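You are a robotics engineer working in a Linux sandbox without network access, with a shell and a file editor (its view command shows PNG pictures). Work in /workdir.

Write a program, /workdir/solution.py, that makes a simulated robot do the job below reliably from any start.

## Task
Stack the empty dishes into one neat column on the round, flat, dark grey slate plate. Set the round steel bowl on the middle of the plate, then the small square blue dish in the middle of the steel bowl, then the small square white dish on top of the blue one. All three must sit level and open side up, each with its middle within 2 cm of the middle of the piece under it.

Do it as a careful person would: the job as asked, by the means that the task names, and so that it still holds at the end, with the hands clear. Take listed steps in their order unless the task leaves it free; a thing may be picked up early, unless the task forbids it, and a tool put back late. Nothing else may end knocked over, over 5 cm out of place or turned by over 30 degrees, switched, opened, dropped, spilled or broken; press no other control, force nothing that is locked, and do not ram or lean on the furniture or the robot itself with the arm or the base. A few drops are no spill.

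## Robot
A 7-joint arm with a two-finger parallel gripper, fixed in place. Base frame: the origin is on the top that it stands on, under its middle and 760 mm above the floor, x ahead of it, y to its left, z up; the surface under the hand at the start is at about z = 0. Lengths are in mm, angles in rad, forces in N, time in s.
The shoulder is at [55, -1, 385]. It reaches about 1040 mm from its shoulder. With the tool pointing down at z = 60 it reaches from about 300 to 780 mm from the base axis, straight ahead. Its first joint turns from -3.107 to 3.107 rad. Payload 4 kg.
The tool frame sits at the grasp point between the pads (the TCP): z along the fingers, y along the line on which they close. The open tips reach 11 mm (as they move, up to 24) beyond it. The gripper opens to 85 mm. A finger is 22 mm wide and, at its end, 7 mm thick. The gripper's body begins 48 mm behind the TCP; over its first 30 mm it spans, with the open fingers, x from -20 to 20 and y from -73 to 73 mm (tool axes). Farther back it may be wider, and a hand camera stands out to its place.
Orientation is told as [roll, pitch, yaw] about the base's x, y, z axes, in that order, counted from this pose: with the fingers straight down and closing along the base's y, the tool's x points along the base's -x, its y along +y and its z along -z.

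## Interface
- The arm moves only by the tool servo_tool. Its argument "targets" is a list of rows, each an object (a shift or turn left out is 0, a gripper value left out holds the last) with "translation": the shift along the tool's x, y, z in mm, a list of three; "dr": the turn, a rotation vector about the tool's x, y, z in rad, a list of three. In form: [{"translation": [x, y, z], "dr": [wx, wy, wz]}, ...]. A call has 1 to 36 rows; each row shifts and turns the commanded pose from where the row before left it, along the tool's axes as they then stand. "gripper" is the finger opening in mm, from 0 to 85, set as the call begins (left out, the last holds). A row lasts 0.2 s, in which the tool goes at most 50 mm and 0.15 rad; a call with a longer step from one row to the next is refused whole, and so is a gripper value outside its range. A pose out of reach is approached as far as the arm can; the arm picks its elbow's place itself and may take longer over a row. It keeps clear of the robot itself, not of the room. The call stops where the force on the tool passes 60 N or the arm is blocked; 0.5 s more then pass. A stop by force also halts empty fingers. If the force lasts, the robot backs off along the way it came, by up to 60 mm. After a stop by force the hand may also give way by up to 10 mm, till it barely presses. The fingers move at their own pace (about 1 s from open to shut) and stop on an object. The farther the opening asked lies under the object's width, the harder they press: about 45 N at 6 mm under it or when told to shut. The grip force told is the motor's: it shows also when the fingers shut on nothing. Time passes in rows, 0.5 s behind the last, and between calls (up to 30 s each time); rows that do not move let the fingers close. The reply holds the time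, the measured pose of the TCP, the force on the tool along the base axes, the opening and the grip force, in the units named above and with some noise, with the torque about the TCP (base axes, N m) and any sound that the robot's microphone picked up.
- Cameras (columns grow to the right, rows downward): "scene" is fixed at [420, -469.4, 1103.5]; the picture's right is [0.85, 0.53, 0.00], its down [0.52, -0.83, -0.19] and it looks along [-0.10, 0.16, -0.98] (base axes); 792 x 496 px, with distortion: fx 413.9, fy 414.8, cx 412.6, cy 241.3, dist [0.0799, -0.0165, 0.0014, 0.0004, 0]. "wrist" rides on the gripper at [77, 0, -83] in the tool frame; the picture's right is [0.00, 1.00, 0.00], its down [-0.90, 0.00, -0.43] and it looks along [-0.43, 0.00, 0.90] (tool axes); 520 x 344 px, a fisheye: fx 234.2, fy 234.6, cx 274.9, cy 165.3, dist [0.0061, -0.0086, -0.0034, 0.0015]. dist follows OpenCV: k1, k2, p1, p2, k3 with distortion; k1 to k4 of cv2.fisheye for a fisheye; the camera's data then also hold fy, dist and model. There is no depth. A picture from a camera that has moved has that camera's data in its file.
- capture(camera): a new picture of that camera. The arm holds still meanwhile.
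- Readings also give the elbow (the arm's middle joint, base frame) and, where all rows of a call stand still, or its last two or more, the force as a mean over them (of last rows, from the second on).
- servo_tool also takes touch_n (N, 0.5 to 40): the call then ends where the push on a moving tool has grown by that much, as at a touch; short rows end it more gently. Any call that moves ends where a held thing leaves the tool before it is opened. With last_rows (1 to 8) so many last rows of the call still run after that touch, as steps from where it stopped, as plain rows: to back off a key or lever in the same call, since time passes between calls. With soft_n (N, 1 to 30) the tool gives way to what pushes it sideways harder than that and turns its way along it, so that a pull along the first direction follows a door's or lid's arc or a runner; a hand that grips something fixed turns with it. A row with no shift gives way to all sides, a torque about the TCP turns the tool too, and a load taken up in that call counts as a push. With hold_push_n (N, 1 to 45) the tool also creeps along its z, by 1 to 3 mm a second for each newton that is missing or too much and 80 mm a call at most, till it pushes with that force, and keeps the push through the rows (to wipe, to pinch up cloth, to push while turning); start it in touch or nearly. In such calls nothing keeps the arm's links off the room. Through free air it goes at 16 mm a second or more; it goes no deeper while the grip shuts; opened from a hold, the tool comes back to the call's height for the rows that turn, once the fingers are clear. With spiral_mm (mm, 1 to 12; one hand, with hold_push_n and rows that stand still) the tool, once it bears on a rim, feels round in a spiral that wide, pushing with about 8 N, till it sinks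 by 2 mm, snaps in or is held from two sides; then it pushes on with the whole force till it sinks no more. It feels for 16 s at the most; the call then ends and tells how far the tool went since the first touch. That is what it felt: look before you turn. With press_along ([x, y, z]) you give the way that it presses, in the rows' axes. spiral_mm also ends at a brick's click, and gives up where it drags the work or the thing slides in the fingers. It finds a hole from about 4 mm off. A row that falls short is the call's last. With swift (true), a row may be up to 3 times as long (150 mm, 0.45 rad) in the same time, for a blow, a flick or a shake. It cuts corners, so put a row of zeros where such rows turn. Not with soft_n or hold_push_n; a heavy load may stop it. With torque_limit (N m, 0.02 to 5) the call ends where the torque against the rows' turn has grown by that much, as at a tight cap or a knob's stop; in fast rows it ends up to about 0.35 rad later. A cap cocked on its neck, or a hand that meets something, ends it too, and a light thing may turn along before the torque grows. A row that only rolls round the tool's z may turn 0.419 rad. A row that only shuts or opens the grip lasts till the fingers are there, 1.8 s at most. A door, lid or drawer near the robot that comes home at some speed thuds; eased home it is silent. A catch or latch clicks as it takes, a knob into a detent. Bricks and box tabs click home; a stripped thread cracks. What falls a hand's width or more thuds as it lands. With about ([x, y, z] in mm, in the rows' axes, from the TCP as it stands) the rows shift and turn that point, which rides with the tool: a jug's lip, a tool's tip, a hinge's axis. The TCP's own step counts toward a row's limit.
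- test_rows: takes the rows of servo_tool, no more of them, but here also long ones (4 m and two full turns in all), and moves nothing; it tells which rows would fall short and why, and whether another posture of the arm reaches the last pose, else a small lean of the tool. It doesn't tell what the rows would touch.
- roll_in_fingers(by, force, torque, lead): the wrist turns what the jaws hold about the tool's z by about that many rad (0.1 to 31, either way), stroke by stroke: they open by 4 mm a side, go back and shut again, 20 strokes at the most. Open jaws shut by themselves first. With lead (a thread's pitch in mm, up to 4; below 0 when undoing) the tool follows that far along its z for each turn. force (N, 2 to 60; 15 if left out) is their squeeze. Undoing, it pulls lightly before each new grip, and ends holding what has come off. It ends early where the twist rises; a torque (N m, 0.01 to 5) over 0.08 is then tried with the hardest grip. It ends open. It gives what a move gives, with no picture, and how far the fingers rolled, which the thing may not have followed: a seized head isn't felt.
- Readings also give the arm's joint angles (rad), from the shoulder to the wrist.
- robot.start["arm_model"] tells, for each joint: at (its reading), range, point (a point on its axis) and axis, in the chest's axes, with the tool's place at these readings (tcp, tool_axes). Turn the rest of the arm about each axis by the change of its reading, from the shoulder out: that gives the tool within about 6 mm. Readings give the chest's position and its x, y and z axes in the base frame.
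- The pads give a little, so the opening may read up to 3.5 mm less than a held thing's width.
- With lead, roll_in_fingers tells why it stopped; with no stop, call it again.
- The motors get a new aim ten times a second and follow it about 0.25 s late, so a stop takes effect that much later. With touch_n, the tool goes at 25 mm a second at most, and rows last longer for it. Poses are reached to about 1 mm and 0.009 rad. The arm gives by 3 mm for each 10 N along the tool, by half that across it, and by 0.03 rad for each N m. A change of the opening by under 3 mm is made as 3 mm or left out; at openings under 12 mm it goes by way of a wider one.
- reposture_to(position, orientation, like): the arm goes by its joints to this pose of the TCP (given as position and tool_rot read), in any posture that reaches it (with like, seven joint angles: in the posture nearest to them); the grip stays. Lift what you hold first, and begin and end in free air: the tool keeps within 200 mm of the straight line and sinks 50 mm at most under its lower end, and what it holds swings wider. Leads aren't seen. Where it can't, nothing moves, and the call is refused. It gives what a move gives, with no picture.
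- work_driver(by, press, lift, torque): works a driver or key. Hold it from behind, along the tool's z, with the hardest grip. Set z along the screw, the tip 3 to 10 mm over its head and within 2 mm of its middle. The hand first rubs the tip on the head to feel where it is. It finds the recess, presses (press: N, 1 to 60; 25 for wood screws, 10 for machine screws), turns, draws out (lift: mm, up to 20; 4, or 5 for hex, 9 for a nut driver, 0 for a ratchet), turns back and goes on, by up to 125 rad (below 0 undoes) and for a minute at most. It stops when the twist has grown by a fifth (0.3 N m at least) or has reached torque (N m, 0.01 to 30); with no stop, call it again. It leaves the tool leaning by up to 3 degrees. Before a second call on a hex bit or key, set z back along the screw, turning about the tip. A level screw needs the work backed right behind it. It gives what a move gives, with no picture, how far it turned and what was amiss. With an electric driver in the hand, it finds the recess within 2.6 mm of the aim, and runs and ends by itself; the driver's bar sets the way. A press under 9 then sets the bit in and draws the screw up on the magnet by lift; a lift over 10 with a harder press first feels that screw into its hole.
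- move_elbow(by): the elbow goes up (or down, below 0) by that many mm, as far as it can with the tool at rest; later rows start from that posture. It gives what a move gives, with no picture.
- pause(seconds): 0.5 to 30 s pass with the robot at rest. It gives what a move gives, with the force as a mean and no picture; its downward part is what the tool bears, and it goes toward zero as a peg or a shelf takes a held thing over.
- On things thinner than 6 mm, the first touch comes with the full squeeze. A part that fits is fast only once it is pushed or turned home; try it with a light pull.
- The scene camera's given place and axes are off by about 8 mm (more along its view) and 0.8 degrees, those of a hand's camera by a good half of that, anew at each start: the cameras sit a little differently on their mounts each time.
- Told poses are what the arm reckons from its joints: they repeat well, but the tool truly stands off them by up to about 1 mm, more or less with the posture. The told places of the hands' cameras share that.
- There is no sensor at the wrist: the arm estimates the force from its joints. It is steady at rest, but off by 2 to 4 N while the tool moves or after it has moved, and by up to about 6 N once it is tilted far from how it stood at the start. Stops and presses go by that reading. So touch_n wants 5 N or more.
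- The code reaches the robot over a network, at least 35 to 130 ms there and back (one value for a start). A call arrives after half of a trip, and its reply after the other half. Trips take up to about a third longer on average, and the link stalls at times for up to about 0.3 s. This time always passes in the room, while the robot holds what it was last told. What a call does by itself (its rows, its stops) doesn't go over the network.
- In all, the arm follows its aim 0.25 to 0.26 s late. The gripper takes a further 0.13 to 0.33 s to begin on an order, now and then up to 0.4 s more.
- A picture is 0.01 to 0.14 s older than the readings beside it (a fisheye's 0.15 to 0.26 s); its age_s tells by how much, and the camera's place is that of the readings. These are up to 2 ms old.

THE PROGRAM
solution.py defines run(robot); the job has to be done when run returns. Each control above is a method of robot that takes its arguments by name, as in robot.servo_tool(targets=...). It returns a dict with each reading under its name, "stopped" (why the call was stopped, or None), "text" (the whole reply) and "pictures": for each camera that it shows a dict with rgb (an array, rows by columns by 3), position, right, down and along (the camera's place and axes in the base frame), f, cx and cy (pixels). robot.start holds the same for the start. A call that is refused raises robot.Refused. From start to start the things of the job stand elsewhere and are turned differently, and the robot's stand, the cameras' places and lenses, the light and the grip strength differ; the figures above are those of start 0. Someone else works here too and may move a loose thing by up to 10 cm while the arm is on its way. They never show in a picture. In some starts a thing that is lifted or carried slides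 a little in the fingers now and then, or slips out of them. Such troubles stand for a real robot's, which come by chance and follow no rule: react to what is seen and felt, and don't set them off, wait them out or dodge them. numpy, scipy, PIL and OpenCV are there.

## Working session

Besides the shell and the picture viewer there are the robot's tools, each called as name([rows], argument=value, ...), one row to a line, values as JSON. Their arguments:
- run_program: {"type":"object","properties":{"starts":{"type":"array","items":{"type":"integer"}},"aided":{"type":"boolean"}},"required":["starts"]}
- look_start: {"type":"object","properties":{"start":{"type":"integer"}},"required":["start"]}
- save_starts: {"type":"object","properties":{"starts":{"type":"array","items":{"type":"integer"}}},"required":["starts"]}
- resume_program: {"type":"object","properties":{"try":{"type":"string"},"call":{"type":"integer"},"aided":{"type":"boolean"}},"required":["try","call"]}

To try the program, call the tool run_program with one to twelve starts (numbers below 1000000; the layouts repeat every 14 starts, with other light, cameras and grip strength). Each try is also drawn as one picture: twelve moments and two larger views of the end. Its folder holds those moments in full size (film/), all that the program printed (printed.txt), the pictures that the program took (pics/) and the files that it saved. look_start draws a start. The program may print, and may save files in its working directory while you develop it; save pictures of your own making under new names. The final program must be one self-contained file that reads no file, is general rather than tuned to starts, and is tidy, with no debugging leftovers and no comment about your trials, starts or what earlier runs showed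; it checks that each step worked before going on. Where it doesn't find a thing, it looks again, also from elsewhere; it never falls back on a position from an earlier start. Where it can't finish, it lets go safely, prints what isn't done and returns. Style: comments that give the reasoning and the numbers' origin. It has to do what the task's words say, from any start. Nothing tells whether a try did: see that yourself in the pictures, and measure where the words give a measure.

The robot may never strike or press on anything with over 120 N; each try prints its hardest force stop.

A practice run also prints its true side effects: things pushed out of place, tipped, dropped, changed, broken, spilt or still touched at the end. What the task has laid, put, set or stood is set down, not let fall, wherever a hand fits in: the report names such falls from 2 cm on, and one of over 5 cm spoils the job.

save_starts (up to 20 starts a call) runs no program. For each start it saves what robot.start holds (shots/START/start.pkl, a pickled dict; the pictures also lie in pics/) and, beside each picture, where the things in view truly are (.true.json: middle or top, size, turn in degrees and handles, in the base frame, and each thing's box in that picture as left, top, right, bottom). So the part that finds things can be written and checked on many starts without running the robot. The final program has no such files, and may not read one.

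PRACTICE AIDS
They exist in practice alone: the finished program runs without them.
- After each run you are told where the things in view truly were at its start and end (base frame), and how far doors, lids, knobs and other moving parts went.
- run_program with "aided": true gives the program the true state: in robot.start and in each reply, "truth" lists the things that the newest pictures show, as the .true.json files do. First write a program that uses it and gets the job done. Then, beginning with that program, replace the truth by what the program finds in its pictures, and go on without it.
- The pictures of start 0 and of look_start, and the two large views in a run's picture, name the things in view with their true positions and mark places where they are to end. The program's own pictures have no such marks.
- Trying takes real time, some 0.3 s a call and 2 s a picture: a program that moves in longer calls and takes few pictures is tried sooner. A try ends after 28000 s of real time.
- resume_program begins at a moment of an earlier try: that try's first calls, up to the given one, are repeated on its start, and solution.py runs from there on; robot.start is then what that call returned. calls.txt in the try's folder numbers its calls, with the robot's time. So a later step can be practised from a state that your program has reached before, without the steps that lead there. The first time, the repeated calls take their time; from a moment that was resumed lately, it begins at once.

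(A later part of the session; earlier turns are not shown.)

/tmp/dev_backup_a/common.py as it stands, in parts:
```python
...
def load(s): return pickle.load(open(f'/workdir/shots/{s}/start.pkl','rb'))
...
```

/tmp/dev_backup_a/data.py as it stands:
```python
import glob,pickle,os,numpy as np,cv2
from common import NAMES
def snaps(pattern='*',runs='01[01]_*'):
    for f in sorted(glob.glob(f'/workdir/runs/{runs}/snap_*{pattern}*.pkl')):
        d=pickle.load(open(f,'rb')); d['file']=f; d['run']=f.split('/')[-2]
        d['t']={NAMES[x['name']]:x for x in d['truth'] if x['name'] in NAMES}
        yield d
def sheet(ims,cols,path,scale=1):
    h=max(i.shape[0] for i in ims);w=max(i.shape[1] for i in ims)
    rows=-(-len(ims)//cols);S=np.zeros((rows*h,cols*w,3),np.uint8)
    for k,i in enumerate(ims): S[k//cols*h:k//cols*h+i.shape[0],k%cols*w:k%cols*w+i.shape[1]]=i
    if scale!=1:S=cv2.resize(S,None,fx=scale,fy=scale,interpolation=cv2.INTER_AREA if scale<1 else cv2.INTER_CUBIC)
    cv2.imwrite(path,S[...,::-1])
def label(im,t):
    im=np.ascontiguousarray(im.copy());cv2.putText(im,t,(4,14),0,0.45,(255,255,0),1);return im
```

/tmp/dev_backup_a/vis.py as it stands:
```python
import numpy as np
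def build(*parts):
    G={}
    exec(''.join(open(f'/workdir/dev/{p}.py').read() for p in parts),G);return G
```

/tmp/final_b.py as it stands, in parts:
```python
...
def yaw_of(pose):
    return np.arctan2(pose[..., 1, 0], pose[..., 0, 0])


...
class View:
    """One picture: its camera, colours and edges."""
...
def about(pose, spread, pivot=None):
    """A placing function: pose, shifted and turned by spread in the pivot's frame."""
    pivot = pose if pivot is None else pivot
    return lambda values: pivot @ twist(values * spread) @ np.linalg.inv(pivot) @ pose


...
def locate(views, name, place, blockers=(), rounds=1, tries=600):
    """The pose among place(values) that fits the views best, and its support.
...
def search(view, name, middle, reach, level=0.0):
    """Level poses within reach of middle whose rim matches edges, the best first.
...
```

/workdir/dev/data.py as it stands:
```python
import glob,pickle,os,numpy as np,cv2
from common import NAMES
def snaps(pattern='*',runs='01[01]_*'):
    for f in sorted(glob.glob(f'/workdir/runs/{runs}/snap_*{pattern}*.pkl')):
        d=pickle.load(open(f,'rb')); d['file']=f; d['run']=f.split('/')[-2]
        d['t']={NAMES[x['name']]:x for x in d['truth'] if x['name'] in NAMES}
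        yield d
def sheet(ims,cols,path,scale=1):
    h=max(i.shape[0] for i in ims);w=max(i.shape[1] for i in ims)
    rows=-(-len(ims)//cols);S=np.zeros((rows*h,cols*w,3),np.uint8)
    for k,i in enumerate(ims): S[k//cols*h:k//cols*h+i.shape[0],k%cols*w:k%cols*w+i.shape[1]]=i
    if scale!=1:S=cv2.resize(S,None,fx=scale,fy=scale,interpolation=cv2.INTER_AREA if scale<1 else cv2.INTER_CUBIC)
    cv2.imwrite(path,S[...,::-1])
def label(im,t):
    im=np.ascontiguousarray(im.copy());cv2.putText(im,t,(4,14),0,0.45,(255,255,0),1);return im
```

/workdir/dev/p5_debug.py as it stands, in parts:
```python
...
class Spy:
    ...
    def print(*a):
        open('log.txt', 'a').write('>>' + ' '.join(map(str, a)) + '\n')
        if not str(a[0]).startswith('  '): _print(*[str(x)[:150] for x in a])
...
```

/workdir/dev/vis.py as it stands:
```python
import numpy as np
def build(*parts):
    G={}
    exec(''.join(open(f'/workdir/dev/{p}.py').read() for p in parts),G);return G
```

run_program(starts=[407,408,409,410,411,412,413])

```text
start 407: the program ran to its end; ended at 152 s after 84 calls; force stops 0; side effects: none; picture: runs/024_start407/film.png
truly, at the start (base frame, mm): steel parts dish middle [622.0, 675.0, 21.0], turned 80.0 degrees; slate candle plate middle [442.0, 367.0, 3.0], turned 21.0 degrees; nozzle dish middle [223.0, 257.0, 7.0], turned -36.0 degrees; parts dish top [622.0, 675.0, 14.0], turned 80.0 degrees; pin dish middle [262.0, 127.0, 7.0], turned -65.0 degrees
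truly, at the end (base frame, mm): steel parts dish middle [441.0, 369.0, 27.0], turned 108.0 degrees; slate candle plate middle [442.0, 367.0, 3.0], turned 21.0 degrees; nozzle dish middle [440.0, 370.0, 27.0], turned -67.0 degrees; parts dish top [441.0, 369.0, 20.0], turned 108.0 degrees; pin dish middle [436.0, 371.0, 41.0], turned -66.0 degrees; kraft notebook middle [671.0, 243.0, 4.0], turned 142.0 degrees; gift voucher middle [792.0, 309.0, 1.0], its own corners [[770.0, 335.0, 2.0], [756.0, 297.0, 1.0], [805.0, 280.0, 1.0], [835.0, 323.0, 1.0]], 100% lying open; gift voucher middle [794.0, 314.0, 0.0], its own corners [[771.0, 340.0, 1.0], [758.0, 299.0, 1.0], [807.0, 285.0, 0.0], [838.0, 332.0, 1.0]], 100% lying open; pocket lighter middle [740.0, 151.0, 7.0], turned -39.0 degrees; pocket lighter middle [668.0, 75.0, 7.0], turned -57.0 degrees
truly, parts that move: dial turns from 0 (shut) to 355 (open) degrees: 0 at the start, 0 to 0 on the way, 0 at the end; spark wheel turns from 0 (shut) to 360 (open) degrees: 0 at the start, 0 to 0 on the way, 0 at the end; kitchen scale tare button slides from 0 (shut) to 2 (open) mm: -0 at the start, -0 to -0 on the way, -0 at the end; ultrasonic bath timer knob turns from 0 (shut) to 270 (open) degrees: 0 at the start, 0 to 0 on the way, 0 at the end; ultrasonic bath power button slides from 0 (shut) to 2 (open) mm: -0 at the start, -0 to -0 on the way, -0 at the end; desk fan speed dial turns from 0 (shut) to 120 (open) degrees: 0 at the start, 0 to 0 on the way, 0 at the end
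Done: bowl, blue dish and white dish are stacked on the plate.

start 408: the program ran to its end; ended at 145 s after 88 calls; force stops 0; side effects: none; picture: runs/024_start408/film.png
truly, at the start (base frame, mm): steel parts dish middle [639.0, -552.0, 21.0], turned -111.0 degrees; slate candle plate middle [468.0, -400.0, 3.0], turned -83.0 degrees; nozzle dish middle [141.0, -243.0, 7.0], turned 173.0 degrees; parts dish top [639.0, -552.0, 14.0], turned -111.0 degrees; pin dish middle [339.0, -266.0, 7.0], turned 36.0 degrees
truly, at the end (base frame, mm): steel parts dish middle [468.0, -402.0, 27.0], turned -124.0 degrees; nozzle dish middle [466.0, -401.0, 27.0], turned -141.0 degrees; parts dish top [468.0, -402.0, 20.0], turned -124.0 degrees; pin dish middle [471.0, -396.0, 41.0], turned 39.0 degrees; kraft notebook middle [278.0, -636.0, 4.0], turned 52.0 degrees; gift voucher middle [344.0, -756.0, 1.0], its own corners [[371.0, -735.0, 2.0], [332.0, -720.0, 1.0], [315.0, -769.0, 1.0], [358.0, -800.0, 1.0]], 100% lying open; gift voucher middle [349.0, -758.0, 0.0], its own corners [[375.0, -736.0, 1.0], [335.0, -722.0, 1.0], [320.0, -772.0, 0.0], [368.0, -803.0, 1.0]], 100% lying open
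truly, parts that move: spark wheel turns from 0 (shut) to 360 (open) degrees: 0 at the start, 0 to 0 on the way, 0 at the end; kitchen scale tare button slides from 0 (shut) to 2 (open) mm: -0 at the start, -0 to -0 on the way, -0 at the end; dial turns from 0 (shut) to 355 (open) degrees: 0 at the start, 0 to 0 on the way, 0 at the end; ultrasonic bath timer knob turns from 0 (shut) to 270 (open) degrees: 0 at the start, 0 to 0 on the way, 0 at the end; ultrasonic bath power button slides from 0 (shut) to 2 (open) mm: -0 at the start, -0 to -0 on the way, -0 at the end
Done: bowl, blue dish and white dish are stacked on the plate.

start 409: the program ran to its end; ended at 150 s after 86 calls; force stops 0; side effects: none; picture: runs/024_start409/film.png
truly, at the start (base frame, mm): steel parts dish middle [123.0, -175.0, 21.0], turned -130.0 degrees; slate candle plate middle [256.0, -372.0, 3.0], turned -33.0 degrees; nozzle dish middle [601.0, -512.0, 7.0], turned -83.0 degrees; parts dish top [123.0, -175.0, 14.0], turned -130.0 degrees; pin dish middle [434.0, -597.0, 7.0], turned -94.0 degrees
truly, at the end (base frame, mm): steel parts dish middle [257.0, -372.0, 27.0], turned -86.0 degrees; slate candle plate middle [256.0, -372.0, 3.0], turned -33.0 degrees; nozzle dish middle [256.0, -372.0, 27.0], turned -114.0 degrees; parts dish top [257.0, -372.0, 20.0], turned -86.0 degrees; pin dish middle [255.0, -373.0, 41.0], turned -115.0 degrees; kraft notebook middle [429.0, -71.0, 4.0], turned -128.0 degrees
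truly, parts that move: ring box lid turns from 0 (shut) to 100 (open) degrees: -0 at the start, -0 to -0 on the way, -0 at the end; kitchen scale tare button slides from 0 (shut) to 2 (open) mm: -0 at the start, -0 to -0 on the way, -0 at the end; dial turns from 0 (shut) to 355 (open) degrees: 0 at the start, 0 to 0 on the way, 0 at the end; ultrasonic bath timer knob turns from 0 (shut) to 270 (open) degrees: 0 at the start, 0 to 0 on the way, 0 at the end; ultrasonic bath power button slides from 0 (shut) to 2 (open) mm: -0 at the start, -0 to -0 on the way, -0 at the end; desk fan speed dial turns from 0 (shut) to 120 (open) degrees: 0 at the start, 0 to 0 on the way, 0 at the end
Done: bowl, blue dish and white dish are stacked on the plate.

start 410: the program ran to its end; ended at 167 s after 84 calls; force stops 0; side effects: none; picture: runs/024_start410/film.png
truly, at the start (base frame, mm): steel parts dish middle [-233.0, 108.0, 21.0], turned 56.0 degrees; slate candle plate middle [296.0, -78.0, 3.0], turned 79.0 degrees; nozzle dish middle [465.0, 89.0, 7.0], turned 82.0 degrees; parts dish top [-233.0, 108.0, 14.0], turned 56.0 degrees; pin dish middle [582.0, 60.0, 7.0], turned 92.0 degrees; kitchen scale tare button middle [525.0, 204.0, 19.0], slid to -0.0 (shut 0.0, open 2.0)
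truly, at the end (base frame, mm): steel parts dish middle [298.0, -77.0, 27.0], turned -167.0 degrees; slate candle plate middle [296.0, -78.0, 3.0], turned 79.0 degrees; nozzle dish middle [298.0, -78.0, 27.0], turned 37.0 degrees; parts dish top [298.0, -77.0, 20.0], turned -167.0 degrees; pin dish middle [297.0, -77.0, 41.0], turned 37.0 degrees; kitchen scale middle [470.0, 290.0, 9.0], turned 0.0 degrees
truly, parts that move: kitchen scale tare button slides from 0 (shut) to 2 (open) mm: -0 at the start, -0 to -0 on the way, -0 at the end; ring box lid turns from 0 (shut) to 100 (open) degrees: -0 at the start, -0 to -0 on the way, -0 at the end; torch button slides from 0 (shut) to 2 (open) mm: -0 at the start, -0 to -0 on the way, -0 at the end; dial turns from 0 (shut) to 355 (open) degrees: 0 at the start, 0 to 0 on the way, 0 at the end; ultrasonic bath timer knob turns from 0 (shut) to 270 (open) degrees: 0 at the start, 0 to 0 on the way, 0 at the end; ultrasonic bath power button slides from 0 (shut) to 2 (open) mm: -0 at the start, -0 to -0 on the way, -0 at the end; desk fan speed dial turns from 0 (shut) to 120 (open) degrees: 0 at the start, 0 to 0 on the way, 0 at the end
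Done: bowl, blue dish and white dish are stacked on the plate.

start 411: the program ran to its end; ended at 249 s after 116 calls; force stops 0; side effects: none; picture: runs/024_start411/film.png
truly, at the start (base frame, mm): steel parts dish middle [662.0, 731.0, 21.0], turned -61.0 degrees; slate candle plate middle [340.0, 272.0, 3.0], turned 141.0 degrees; nozzle dish middle [199.0, 361.0, 7.0], turned -48.0 degrees; parts dish top [662.0, 731.0, 14.0], turned -61.0 degrees; pin dish middle [269.0, 124.0, 7.0], turned 109.0 degrees
truly, at the end (base frame, mm): steel parts dish middle [339.0, 275.0, 27.0], turned 1.0 degrees; slate candle plate middle [340.0, 272.0, 3.0], turned 141.0 degrees; nozzle dish middle [339.0, 274.0, 27.0], turned -64.0 degrees; parts dish top [339.0, 275.0, 20.0], turned 1.0 degrees; pin dish middle [338.0, 275.0, 41.0], turned -152.0 degrees; kitchen scale tare button middle [268.0, -20.0, 19.0], slid to -0.0 (shut 0.0, open 2.0); kraft notebook middle [636.0, 278.0, 4.0], turned 142.0 degrees; kitchen scale middle [368.0, -42.0, 9.0], turned -135.0 degrees; dial middle [559.0, 7.0, 48.0], turned to 0.0 degrees (shut 0.0, open 355.0); pocket lighter middle [633.0, 110.0, 7.0], turned -57.0 degrees; kitchen timer middle [559.0, 7.0, 17.0], turned -135.0 degrees; pocket lighter middle [704.0, 186.0, 7.0], turned -39.0 degrees; push pin middle [650.0, 30.0, 4.0], turned -135.0 degrees; push pin middle [680.0, 55.0, 4.0], turned -135.0 degrees
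truly, parts that move: kitchen scale tare button slides from 0 (shut) to 2 (open) mm: -0 at the start, -0 to -0 on the way, -0 at the end; dial turns from 0 (shut) to 355 (open) degrees: 0 at the start, 0 to 0 on the way, 0 at the end; ultrasonic bath timer knob turns from 0 (shut) to 270 (open) degrees: 0 at the start, 0 to 0 on the way, 0 at the end; ring box lid turns from 0 (shut) to 100 (open) degrees: -0 at the start, -0 to -0 on the way, -0 at the end; gas lever slides from 0 (shut) to 3 (open) mm: -0 at the start, -0 to -0 on the way, -0 at the end; spark wheel turns from 0 (shut) to 360 (open) degrees: 0 at the start, 0 to 0 on the way, 0 at the end; desk fan speed dial turns from 0 (shut) to 120 (open) degrees: 0 at the start, 0 to 0 on the way, 0 at the end; ultrasonic bath power button slides from 0 (shut) to 2 (open) mm: -0 at the start, -0 to -0 on the way, -0 at the end
Trouble: the blue is not where it was
Trouble: stopped in row 8: the held thing left the tool; the commanded pose is now the measured one
Done: bowl, blue dish and white dish are stacked on the plate.

start 412: the program ran to its end; ended at 167 s after 88 calls; force stops 0; side effects: none; picture: runs/024_start412/film.png
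truly, at the start (base frame, mm): steel parts dish middle [934.0, -10.0, 21.0], turned -28.0 degrees; slate candle plate middle [595.0, 46.0, 3.0], turned 12.0 degrees; nozzle dish middle [370.0, -81.0, 7.0], turned 140.0 degrees; parts dish top [934.0, -10.0, 14.0], turned -28.0 degrees; pin dish middle [367.0, 69.0, 7.0], turned -39.0 degrees
truly, at the end (base frame, mm): steel parts dish middle [596.0, 49.0, 27.0], turned -59.0 degrees; slate candle plate middle [595.0, 46.0, 3.0], turned 11.0 degrees; nozzle dish middle [595.0, 48.0, 27.0], turned 169.0 degrees; parts dish top [596.0, 49.0, 20.0], turned -59.0 degrees; pin dish middle [595.0, 48.0, 41.0], turned -101.0 degrees; kraft notebook middle [646.0, -253.0, 4.0], turned 97.0 degrees; gift voucher middle [778.0, -291.0, 1.0], its own corners [[782.0, -258.0, 2.0], [744.0, -274.0, 1.0], [767.0, -321.0, 1.0], [819.0, -312.0, 1.0]], 100% lying open; gift voucher middle [783.0, -289.0, 0.0], its own corners [[786.0, -255.0, 1.0], [747.0, -274.0, 1.0], [772.0, -320.0, 0.0], [828.0, -308.0, 1.0]], 100% lying open
truly, parts that move: spark wheel turns from 0 (shut) to 360 (open) degrees: 0 at the start, 0 to 0 on the way, 0 at the end; ring box lid turns from 0 (shut) to 100 (open) degrees: -0 at the start, -0 to -0 on the way, -0 at the end; upper ear cup turns from 0 (shut) to 60 (open) degrees: -0 at the start, -0 to -0 on the way, -0 at the end; torch button slides from 0 (shut) to 2 (open) mm: -0 at the start, -0 to -0 on the way, -0 at the end; kitchen scale tare button slides from 0 (shut) to 2 (open) mm: -0 at the start, -0 to -0 on the way, -0 at the end; dial turns from 0 (shut) to 355 (open) degrees: 0 at the start, 0 to 0 on the way, 0 at the end; ultrasonic bath timer knob turns from 0 (shut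) to 270 (open) degrees: 0 at the start, 0 to 0 on the way, 0 at the end; ultrasonic bath power button slides from 0 (shut) to 2 (open) mm: -0 at the start, -0 to -0 on the way, -0 at the end
Done: bowl, blue dish and white dish are stacked on the plate.

start 413: the program ran to its end; ended at 209 s after 108 calls; force stops 0; side effects: none; picture: runs/024_start413/film.png
truly, at the start (base frame, mm): steel parts dish middle [733.0, 14.0, 21.0], turned -114.0 degrees; slate candle plate middle [413.0, 18.0, 3.0], turned -165.0 degrees; nozzle dish middle [203.0, 27.0, 7.0], turned 156.0 degrees; parts dish top [733.0, 14.0, 14.0], turned -114.0 degrees; pin dish middle [-183.0, -6.0, 7.0], turned -37.0 degrees; torch tail cap middle [634.0, -317.0, 112.0], turned 90.0 degrees; pocket torch middle [634.0, -317.0, 52.0], turned 90.0 degrees; gift voucher middle [483.0, -289.0, 0.0], its own corners [[486.0, -255.0, 1.0], [447.0, -274.0, 1.0], [472.0, -320.0, 0.0], [528.0, -308.0, 1.0]], 100% lying open; gift voucher middle [478.0, -292.0, 1.0], its own corners [[482.0, -258.0, 2.0], [444.0, -274.0, 1.0], [467.0, -321.0, 1.0], [519.0, -313.0, 1.0]], 100% lying open; kraft notebook middle [346.0, -253.0, 4.0], turned 97.0 degrees; till receipt middle [561.0, -336.0, 0.0], its own corners [[563.0, -283.0, 0.0], [521.0, -326.0, 0.0], [558.0, -385.0, 0.0], [604.0, -351.0, 1.0]], 100% lying open; till receipt middle [529.0, -350.0, 1.0], its own corners [[556.0, -321.0, 3.0], [497.0, -325.0, 0.0], [505.0, -384.0, 0.0], [557.0, -369.0, 2.0]], 100% lying open; parking ticket middle [509.0, -349.0, 1.0], its own corners [[536.0, -329.0, 2.0], [481.0, -327.0, 1.0], [483.0, -368.0, 1.0], [535.0, -371.0, 2.0]], 100% lying open; ring box lid middle [587.0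, -380.0, 16.0], turned to -0.0 degrees (shut 0.0, open 100.0); velvet ring box middle [587.0, -380.0, 6.0], turned 100.0 degrees; paper tab middle [641.0, -372.0, 0.0], its own corners [[662.0, -366.0, 0.0], [622.0, -362.0, 0.0], [621.0, -377.0, 0.0], [660.0, -381.0, 0.0]], 100% lying open
truly, at the end (base frame, mm): steel parts dish middle [414.0, 19.0, 27.0], turned -67.0 degrees; slate candle plate middle [413.0, 18.0, 3.0], turned -165.0 degrees; nozzle dish middle [413.0, 18.0, 27.0], turned 156.0 degrees; parts dish top [414.0, 19.0, 20.0], turned -67.0 degrees; pin dish middle [411.0, 19.0, 41.0], turned 66.0 degrees; kraft notebook middle [346.0, -253.0, 4.0], turned 97.0 degrees; gift voucher middle [483.0, -289.0, 0.0], its own corners [[486.0, -255.0, 1.0], [447.0, -274.0, 1.0], [472.0, -320.0, 0.0], [528.0, -308.0, 1.0]], 100% lying open; gift voucher middle [478.0, -292.0, 1.0], its own corners [[482.0, -258.0, 2.0], [444.0, -274.0, 1.0], [467.0, -321.0, 1.0], [519.0, -313.0, 1.0]], 100% lying open; torch button middle [634.0, -305.0, 93.0], slid to -0.0 (shut 0.0, open 2.0); torch tail cap middle [634.0, -317.0, 112.0], turned 90.0 degrees; parking ticket middle [509.0, -349.0, 1.0], its own corners [[536.0, -329.0, 2.0], [481.0, -327.0, 1.0], [483.0, -368.0, 1.0], [535.0, -371.0, 2.0]], 100% lying open; pocket torch middle [634.0, -317.0, 52.0], turned 90.0 degrees; till receipt middle [561.0, -336.0, 0.0], its own corners [[563.0, -283.0, 0.0], [521.0, -326.0, 0.0], [558.0, -385.0, 0.0], [604.0, -351.0, 1.0]], 100% lying open; till receipt middle [529.0, -350.0, 1.0], its own corners [[556.0, -321.0, 3.0], [497.0, -325.0, 0.0], [505.0, -384.0, 0.0], [557.0, -369.0, 2.0]], 100% lying open; pocket lighter middle [330.0, -367.0, 7.0], turned -84.0 degrees
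truly, parts that move: ring box lid turns from 0 (shut) to 100 (open) degrees: -0 at the start, -0 to -0 on the way, -0 at the end; spark wheel turns from 0 (shut) to 360 (open) degrees: 0 at the start, 0 to 0 on the way, 0 at the end; dial turns from 0 (shut) to 355 (open) degrees: 0 at the start, 0 to 0 on the way, 0 at the end; kitchen scale tare button slides from 0 (shut) to 2 (open) mm: -0 at the start, -0 to -0 on the way, -0 at the end; ultrasonic bath timer knob turns from 0 (shut) to 270 (open) degrees: 0 at the start, 0 to 0 on the way, 0 at the end; desk fan speed dial turns from 0 (shut) to 120 (open) degrees: 0 at the start, 0 to 0 on the way, 0 at the end; ultrasonic bath power button slides from 0 (shut) to 2 (open) mm: -0 at the start, -0 to -0 on the way, -0 at the end; desk fan vanes turns from 0 (shut) to 180 (open) degrees: 0 at the start, 0 to 0 on the way, 0 at the end
Trouble: the fingers shut without the white's wall between them
Done: bowl, blue dish and white dish are stacked on the plate.
```

View /workdir/runs/023_start403/film.png

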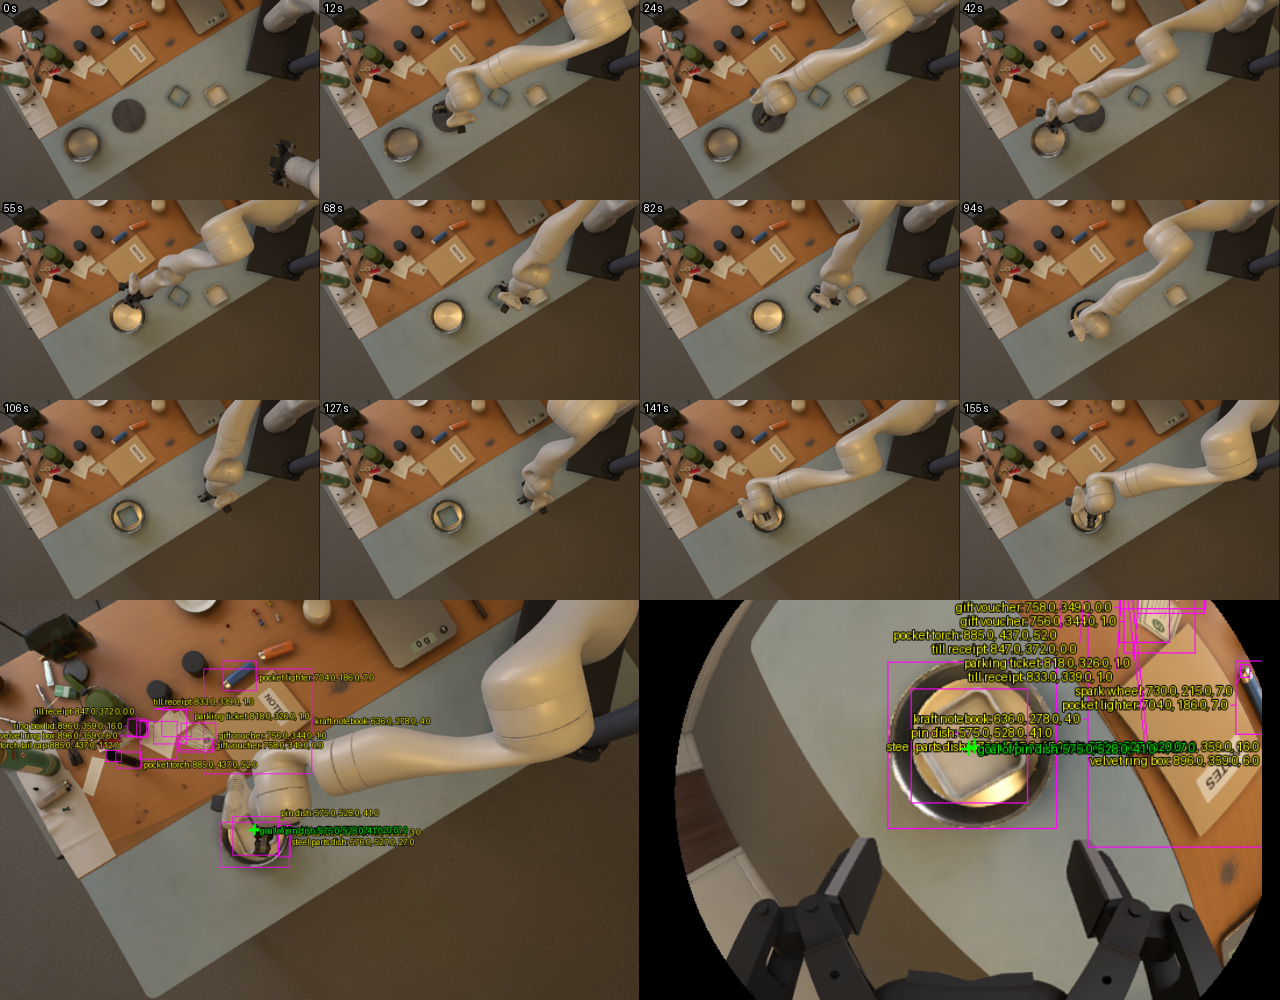

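```bash
cd /workdir/runs; cat 024_start413/calls.txt | cut -c1-220 | sed -n 55,110p; ls 024_start413 024_start413/pics | head -120
```

```text
55 92.8 s servo_tool
56 95.1 s servo_tool
57 95.2 s capture
58 98.5 s test_rows
59 103.1 s servo_tool
60 107.7 s servo_tool
61 107.7 s capture
62 110.4 s test_rows
63 112.0 s servo_tool
64 112.0 s capture
65 115.5 s servo_tool
66 115.6 s capture
67 118.7 s servo_tool
68 122.3 s servo_tool
69 123.6 s servo_tool
70 125.0 s servo_tool
71 127.1 s servo_tool
72 127.2 s test_rows
73 129.2 s servo_tool
74 129.2 s capture
75 129.4 s test_rows
76 132.9 s servo_tool
77 135.7 s reposture_to
78 135.7 s capture
79 152.3 s test_rows
80 156.2 s servo_tool
81 156.3 s capture
82 159.6 s servo_tool
83 159.7 s capture
84 162.9 s servo_tool
85 166.4 s servo_tool
86 167.8 s servo_tool
87 169.1 s servo_tool
88 169.2 s capture
89 169.7 s test_rows
90 176.0 s servo_tool
91 182.4 s servo_tool
92 182.4 s capture
93 187.3 s servo_tool
94 187.4 s capture
95 191.8 s servo_tool
96 191.8 s capture
97 193.3 s servo_tool
98 195.3 s servo_tool
99 196.6 s servo_tool
100 199.0 s servo_tool
101 199.0 s capture
102 200.8 s test_rows
103 202.7 s servo_tool
104 202.8 s capture
105 202.9 s test_rows
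106 206.5 s servo_tool
107 209.3 s reposture_to
108 209.3 s capture
024_start413:
calls.txt
film
film.png
pics
printed.txt
solution.py

024_start413/pics:
000_scene.json
000_scene.png
000_wrist.json
000_wrist.png
005_wrist.json
005_wrist.png
009_wrist.json
009_wrist.png
013_wrist.json
013_wrist.png
014_scene.json
014_scene.png
018_wrist.json
018_wrist.png
021_wrist.json
021_wrist.png
024_wrist.json
024_wrist.png
030_wrist.json
030_wrist.png
034_wrist.json
034_wrist.png
036_wrist.json
036_wrist.png
042_wrist.json
042_wrist.png
046_wrist.json
046_wrist.png
050_wrist.json
050_wrist.png
053_wrist.json
053_wrist.png
059_wrist.json
059_wrist.png
063_wrist.json
063_wrist.png
065_wrist.json
065_wrist.png
072_wrist.json
072_wrist.png
077_wrist.json
077_wrist.png
081_wrist.json
081_wrist.png
083_wrist.json
083_wrist.png
093_wrist.json
093_wrist.png
098_wrist.json
098_wrist.png
102_wrist.json
102_wrist.png
104_wrist.json
104_wrist.png
110_wrist.json
110_wrist.png
115_wrist.json
115_wrist.png
118_wrist.json
118_wrist.png
120_wrist.json
120_wrist.png
126_wrist.json
126_wrist.png
129_wrist.json
129_wrist.png
133_wrist.json
133_wrist.png
```

View /workdir/runs/024_start413/film.png

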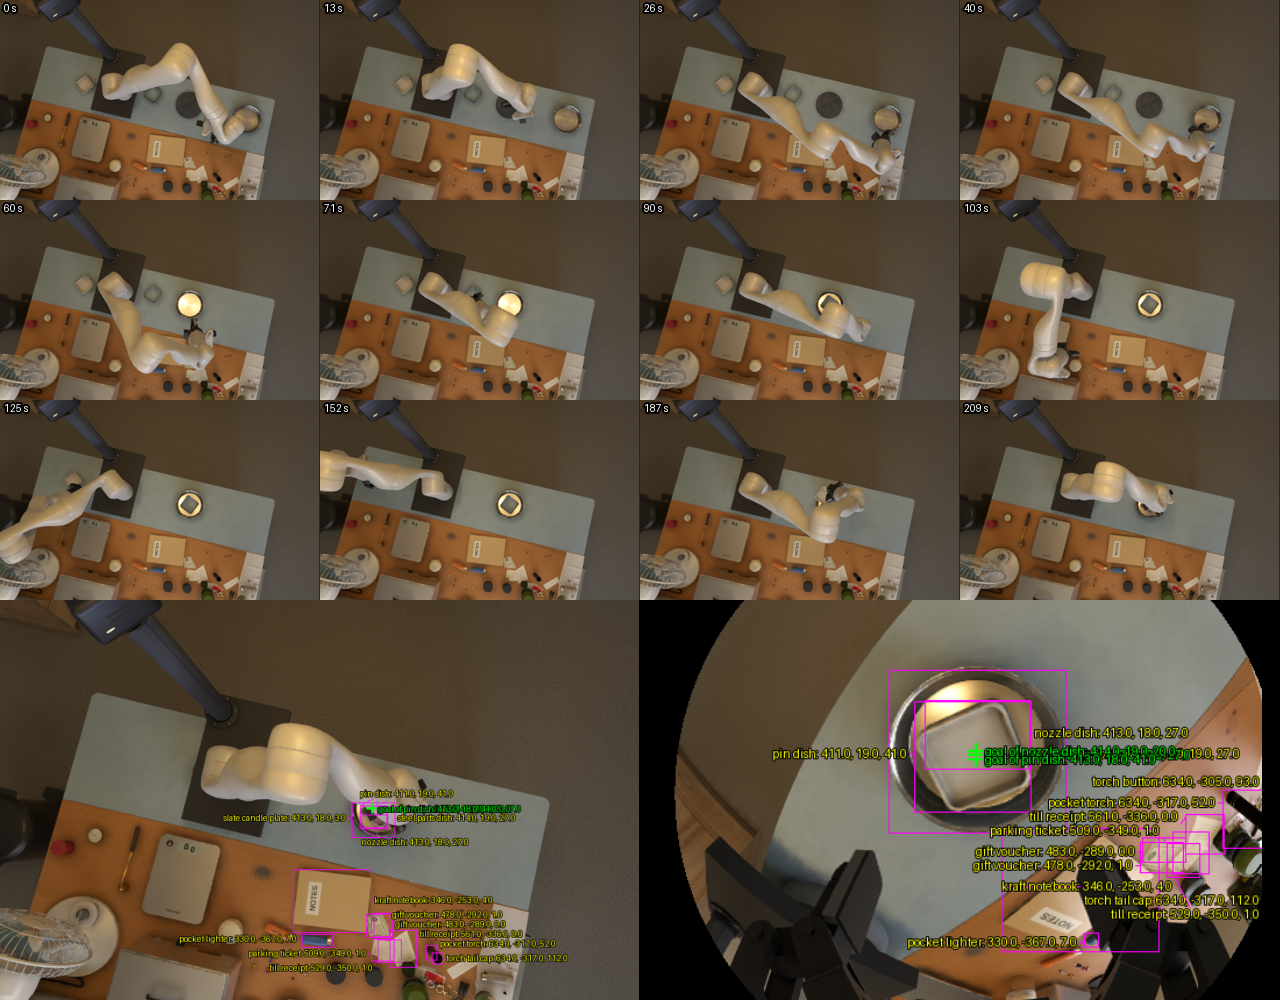

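View /workdir/runs/024_start411/film.png

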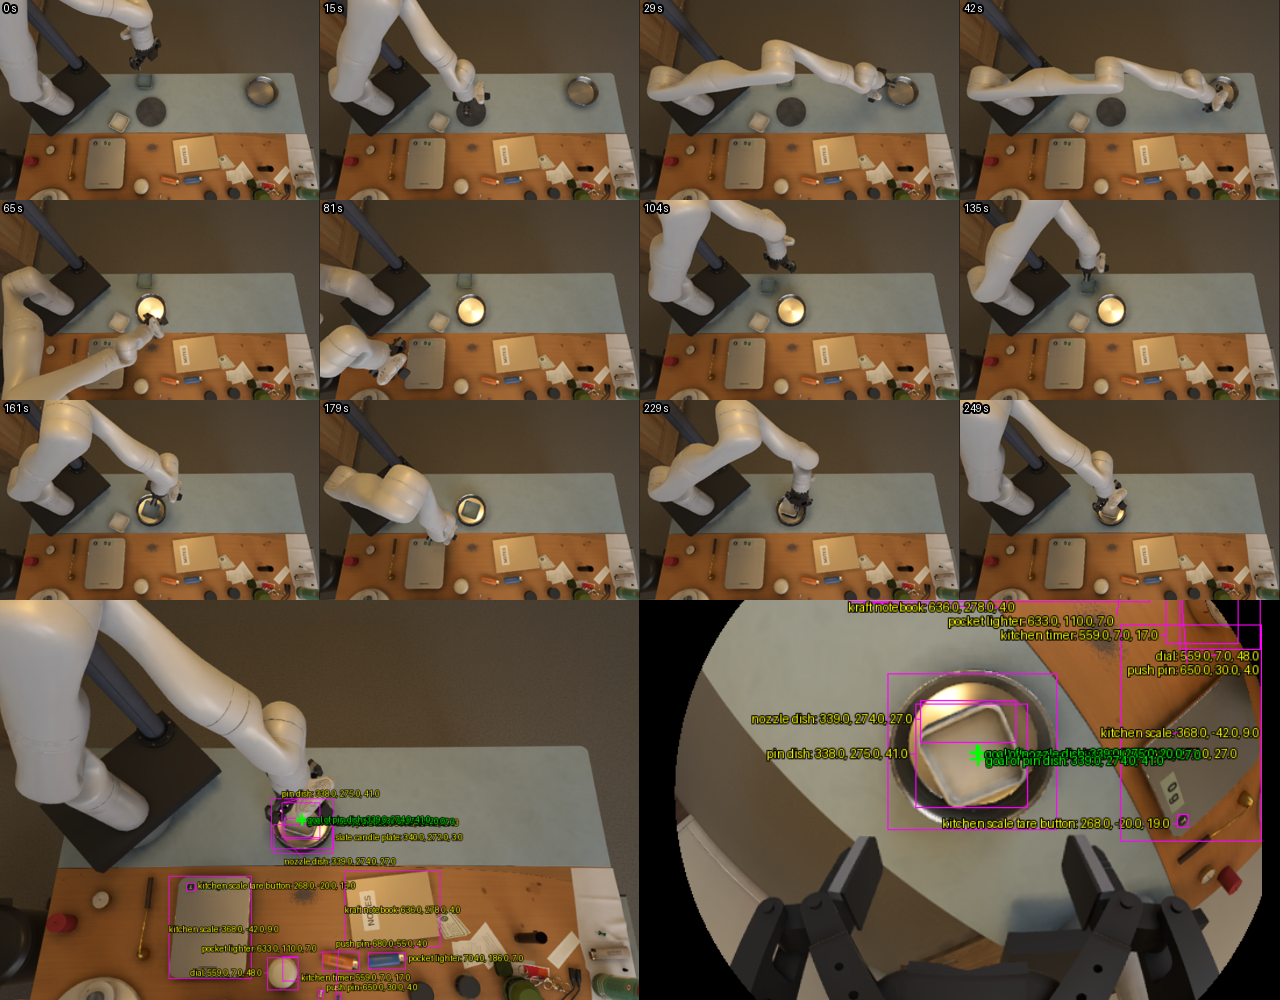

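```bash
cd /workdir/dev; cat show.py; python - <<'E'
from PIL import Image
import glob
names=['077','081','083','093','098','102','104','110']
ims=[Image.open(f'/workdir/runs/024_start413/pics/{n}_wrist.png').convert('RGB') for n in names]
W,H=ims[0].size
s=Image.new('RGB',(W*3,H*3))
for i,im in enumerate(ims): s.paste(im,((i%3)*W,(i//3)*H))
s.save('/tmp/s.png')
E
cat /workdir/runs/024_start413/pics/083_wrist.json | head -50
```

```text
import sys,glob,pickle,numpy as np,cv2
from vis import build
from data import sheet,label
from common import NAMES
G=build('p0_head','p1_vision','p2_plan','p3_drive','p4_task'); globals().update({k:v for k,v in G.items() if k[0]!='_'})
def load(run,n):
    f=glob.glob(f'/workdir/runs/{run}/snap_{n:03d}_*.pkl')[0]; d=pickle.load(open(f,'rb')); d['file']=f
    d['t']={NAMES[x['name']]:x for x in d['truth'] if x['name'] in NAMES}
    d['view']=View(d['pic'],d['corr'],d['pose'],d['gap']) if d['pic']['model']=='fisheye' else View(d['pic'])
    return d
def true_pose(x,name):
    return upright(np.array(x['centre'])-[0,0,SHAPES[name].height/2],np.radians(x['yaw']))
def draw(d,at=None,s=2):
    v=d['view']; at=d['at'] if at is None else at
    im=cv2.resize(d['pic']['rgb'],None,fx=s,fy=s,interpolation=cv2.INTER_CUBIC)
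    for name,P in at.items():
        uv,n,sh=v.trace(name,P[None],[(k,p) for k,p in at.items() if k!=name],64)
        for u in uv[0][sh[0]]: cv2.circle(im,(int(u.real*s+s/2),int(u.imag*s+s/2)),1,{'plate':(255,0,255),'bowl':(255,0,0),'blue':(0,255,255),'white':(0,255,0)}[name],-1)
    return label(im,d['file'].split('runs/')[1])
if __name__=='__main__':
    ims=[]
    for a in sys.argv[1:]:
        run,ns=a.split(':')
        for n in ns.split(','):
            d=load(run,int(n)); at=dict(d['at'])
            if d['held']: at[d['held']]=d['pose']@d['hold']
            ims.append(draw(d,at))
    sheet(ims,2 if len(ims)<=4 else 3,'/tmp/s.png',1 if len(ims)<=2 else 0.75 if len(ims)<=4 else 0.6)
{"position": [-224.2, -128.1, 109.0], "right": [-0.8054, 0.5926, 0.0023], "down": [0.3381, 0.4563, 0.8231], "along": [0.4867, 0.6637, -0.5679], "f": 234.2, "cx": 274.9, "cy": 165.3, "fy": 234.6, "dist": [0.0061, -0.0086, -0.0034, 0.0015], "model": "fisheye", "age_s": 0.207}
```

View /tmp/s.png

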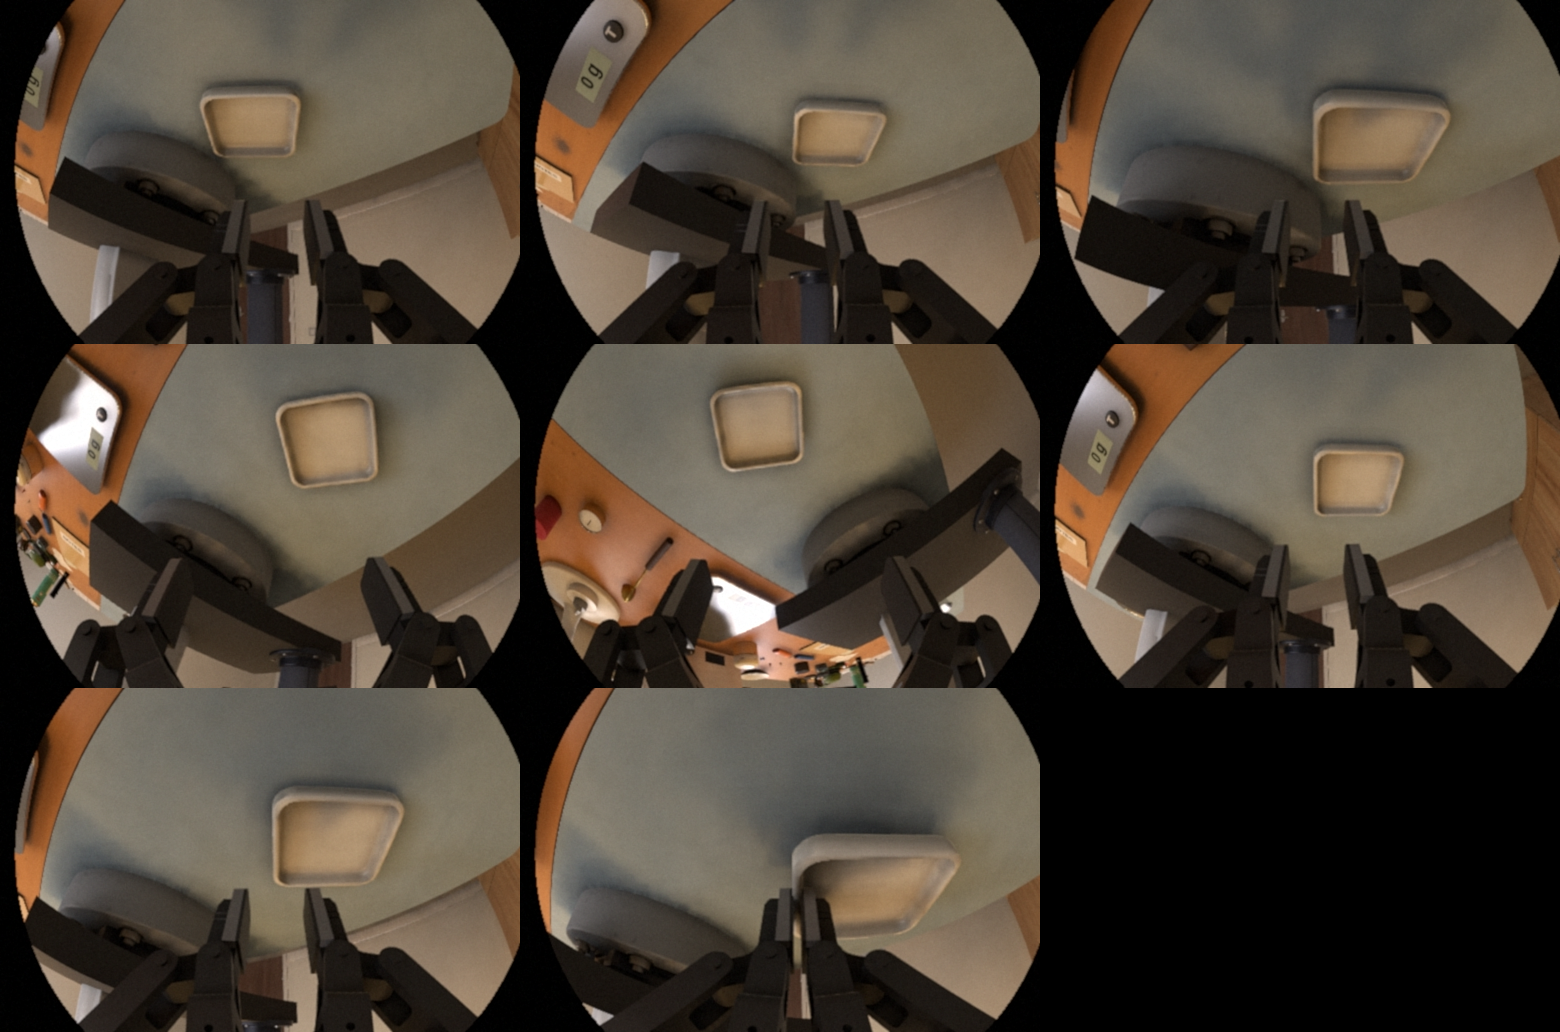

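```bash
cd /workdir/dev; cat > t13.py <<'E'
import json,sys,numpy as np
from PIL import Image
from vis import build
G=build('p0_head','p1_vision','p2_plan','p3_drive','p4_task'); globals().update({k:v for k,v in G.items() if k[0]!='_'})
run,name,x,y=sys.argv[1],sys.argv[2],float(sys.argv[3]),float(sys.argv[4])
for n in sys.argv[5:]:
    p=json.load(open(f'/workdir/runs/{run}/pics/{n}_wrist.json')); p['rgb']=np.array(Image.open(f'/workdir/runs/{run}/pics/{n}_wrist.png').convert('RGB'))
    v=View(p)
    r=search(v,name,[x,y],170)[:3]
    fits=[locate([v],name,about(P,[4,4,5,0,0,0.06])) for s,P in r]
    P,s=max(fits,key=lambda f:f[1])
    print(n,P[:3,3].round(1),np.degrees(yaw_of(P)).round(1)%90,round(s,2))
E
python t13.py 024_start413 white -183 -6 077 081 083 093 098 102 104
```

```text
077 [-185.6  -10.9    0.7] 53.5 0.33
081 [-188.8  -15.6    4.1] 53.4 0.39
083 [-188.2  -13.5    4.6] 53.7 0.36
093 [-255.9   -2.     0.3] 55.1 0.4
098 [-255.6    2.7    2.1] 55.1 0.38
102 [-255.3   -2.5    0. ] 55.0 0.4
104 [-254.1   -6.6    7.3] 55.3 0.39
```

```bash
cd /workdir/runs; cat 024_start411/calls.txt | cut -c1-100 | sed -n 40,116p | tr '\n' ';'; ls 024_start411/pics | grep png | tr '\n' ' '
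```

```text
40 85.6 s servo_tool;41 88.6 s reposture_to;42 88.7 s capture;43 93.2 s servo_tool;44 93.2 s capture;45 96.2 s servo_tool;46 98.2 s servo_tool;47 98.3 s test_rows;48 99.9 s servo_tool;49 99.9 s capture;50 100.1 s test_rows;51 103.9 s servo_tool;52 104.0 s capture;53 123.9 s test_rows;54 127.2 s servo_tool;55 127.3 s capture;56 135.0 s servo_tool;57 135.1 s capture;58 137.7 s servo_tool;59 141.2 s servo_tool;60 142.8 s servo_tool;61 144.2 s servo_tool;62 144.3 s capture;63 144.7 s test_rows;64 148.3 s servo_tool;65 148.3 s capture;66 152.1 s servo_tool;67 152.2 s capture;68 153.6 s servo_tool;69 155.7 s servo_tool;70 156.9 s servo_tool;71 159.1 s servo_tool;72 159.1 s capture;73 161.4 s test_rows;74 163.8 s servo_tool;75 163.9 s capture;76 170.3 s servo_tool;77 170.4 s capture;78 173.0 s servo_tool;79 176.6 s servo_tool;80 178.0 s servo_tool;81 179.3 s servo_tool;82 179.4 s capture;83 179.7 s test_rows;84 181.7 s servo_tool;85 181.8 s test_rows;86 184.0 s servo_tool;87 184.0 s capture;88 184.2 s test_rows;89 187.8 s servo_tool;90 187.9 s capture;91 203.2 s test_rows;92 206.5 s servo_tool;93 206.6 s capture;94 212.2 s servo_tool;95 212.3 s capture;96 215.6 s servo_tool;97 219.1 s servo_tool;98 220.5 s servo_tool;99 221.9 s servo_tool;100 221.9 s capture;101 222.4 s test_rows;102 229.4 s servo_tool;103 229.5 s capture;104 233.8 s servo_tool;105 233.9 s capture;106 235.3 s servo_tool;107 237.4 s servo_tool;108 238.6 s servo_tool;109 241.0 s servo_tool;110 241.0 s capture;111 242.8 s test_rows;112 245.2 s servo_tool;113 245.3 s capture;114 245.4 s test_rows;115 249.2 s servo_tool;116 249.3 s capture;000_scene.png 000_wrist.png 005_wrist.png 009_wrist.png 014_wrist.png 015_scene.png 019_wrist.png 023_wrist.png 025_wrist.png 032_wrist.png 036_wrist.png 038_wrist.png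 041_wrist.png 047_wrist.png 054_wrist.png 056_wrist.png 062_wrist.png 066_wrist.png 070_wrist.png 073_wrist.png 079_wrist.png 082_wrist.png 085_wrist.png 090_wrist.png 094_wrist.png 097_wrist.png 103_wrist.png 108_wrist.png 111_wrist.png 115_wrist.png 117_wrist.png 123_wrist.png 127_wrist.png 129_wrist.png 134_wrist.png 138_wrist.png 141_wrist.png 
```

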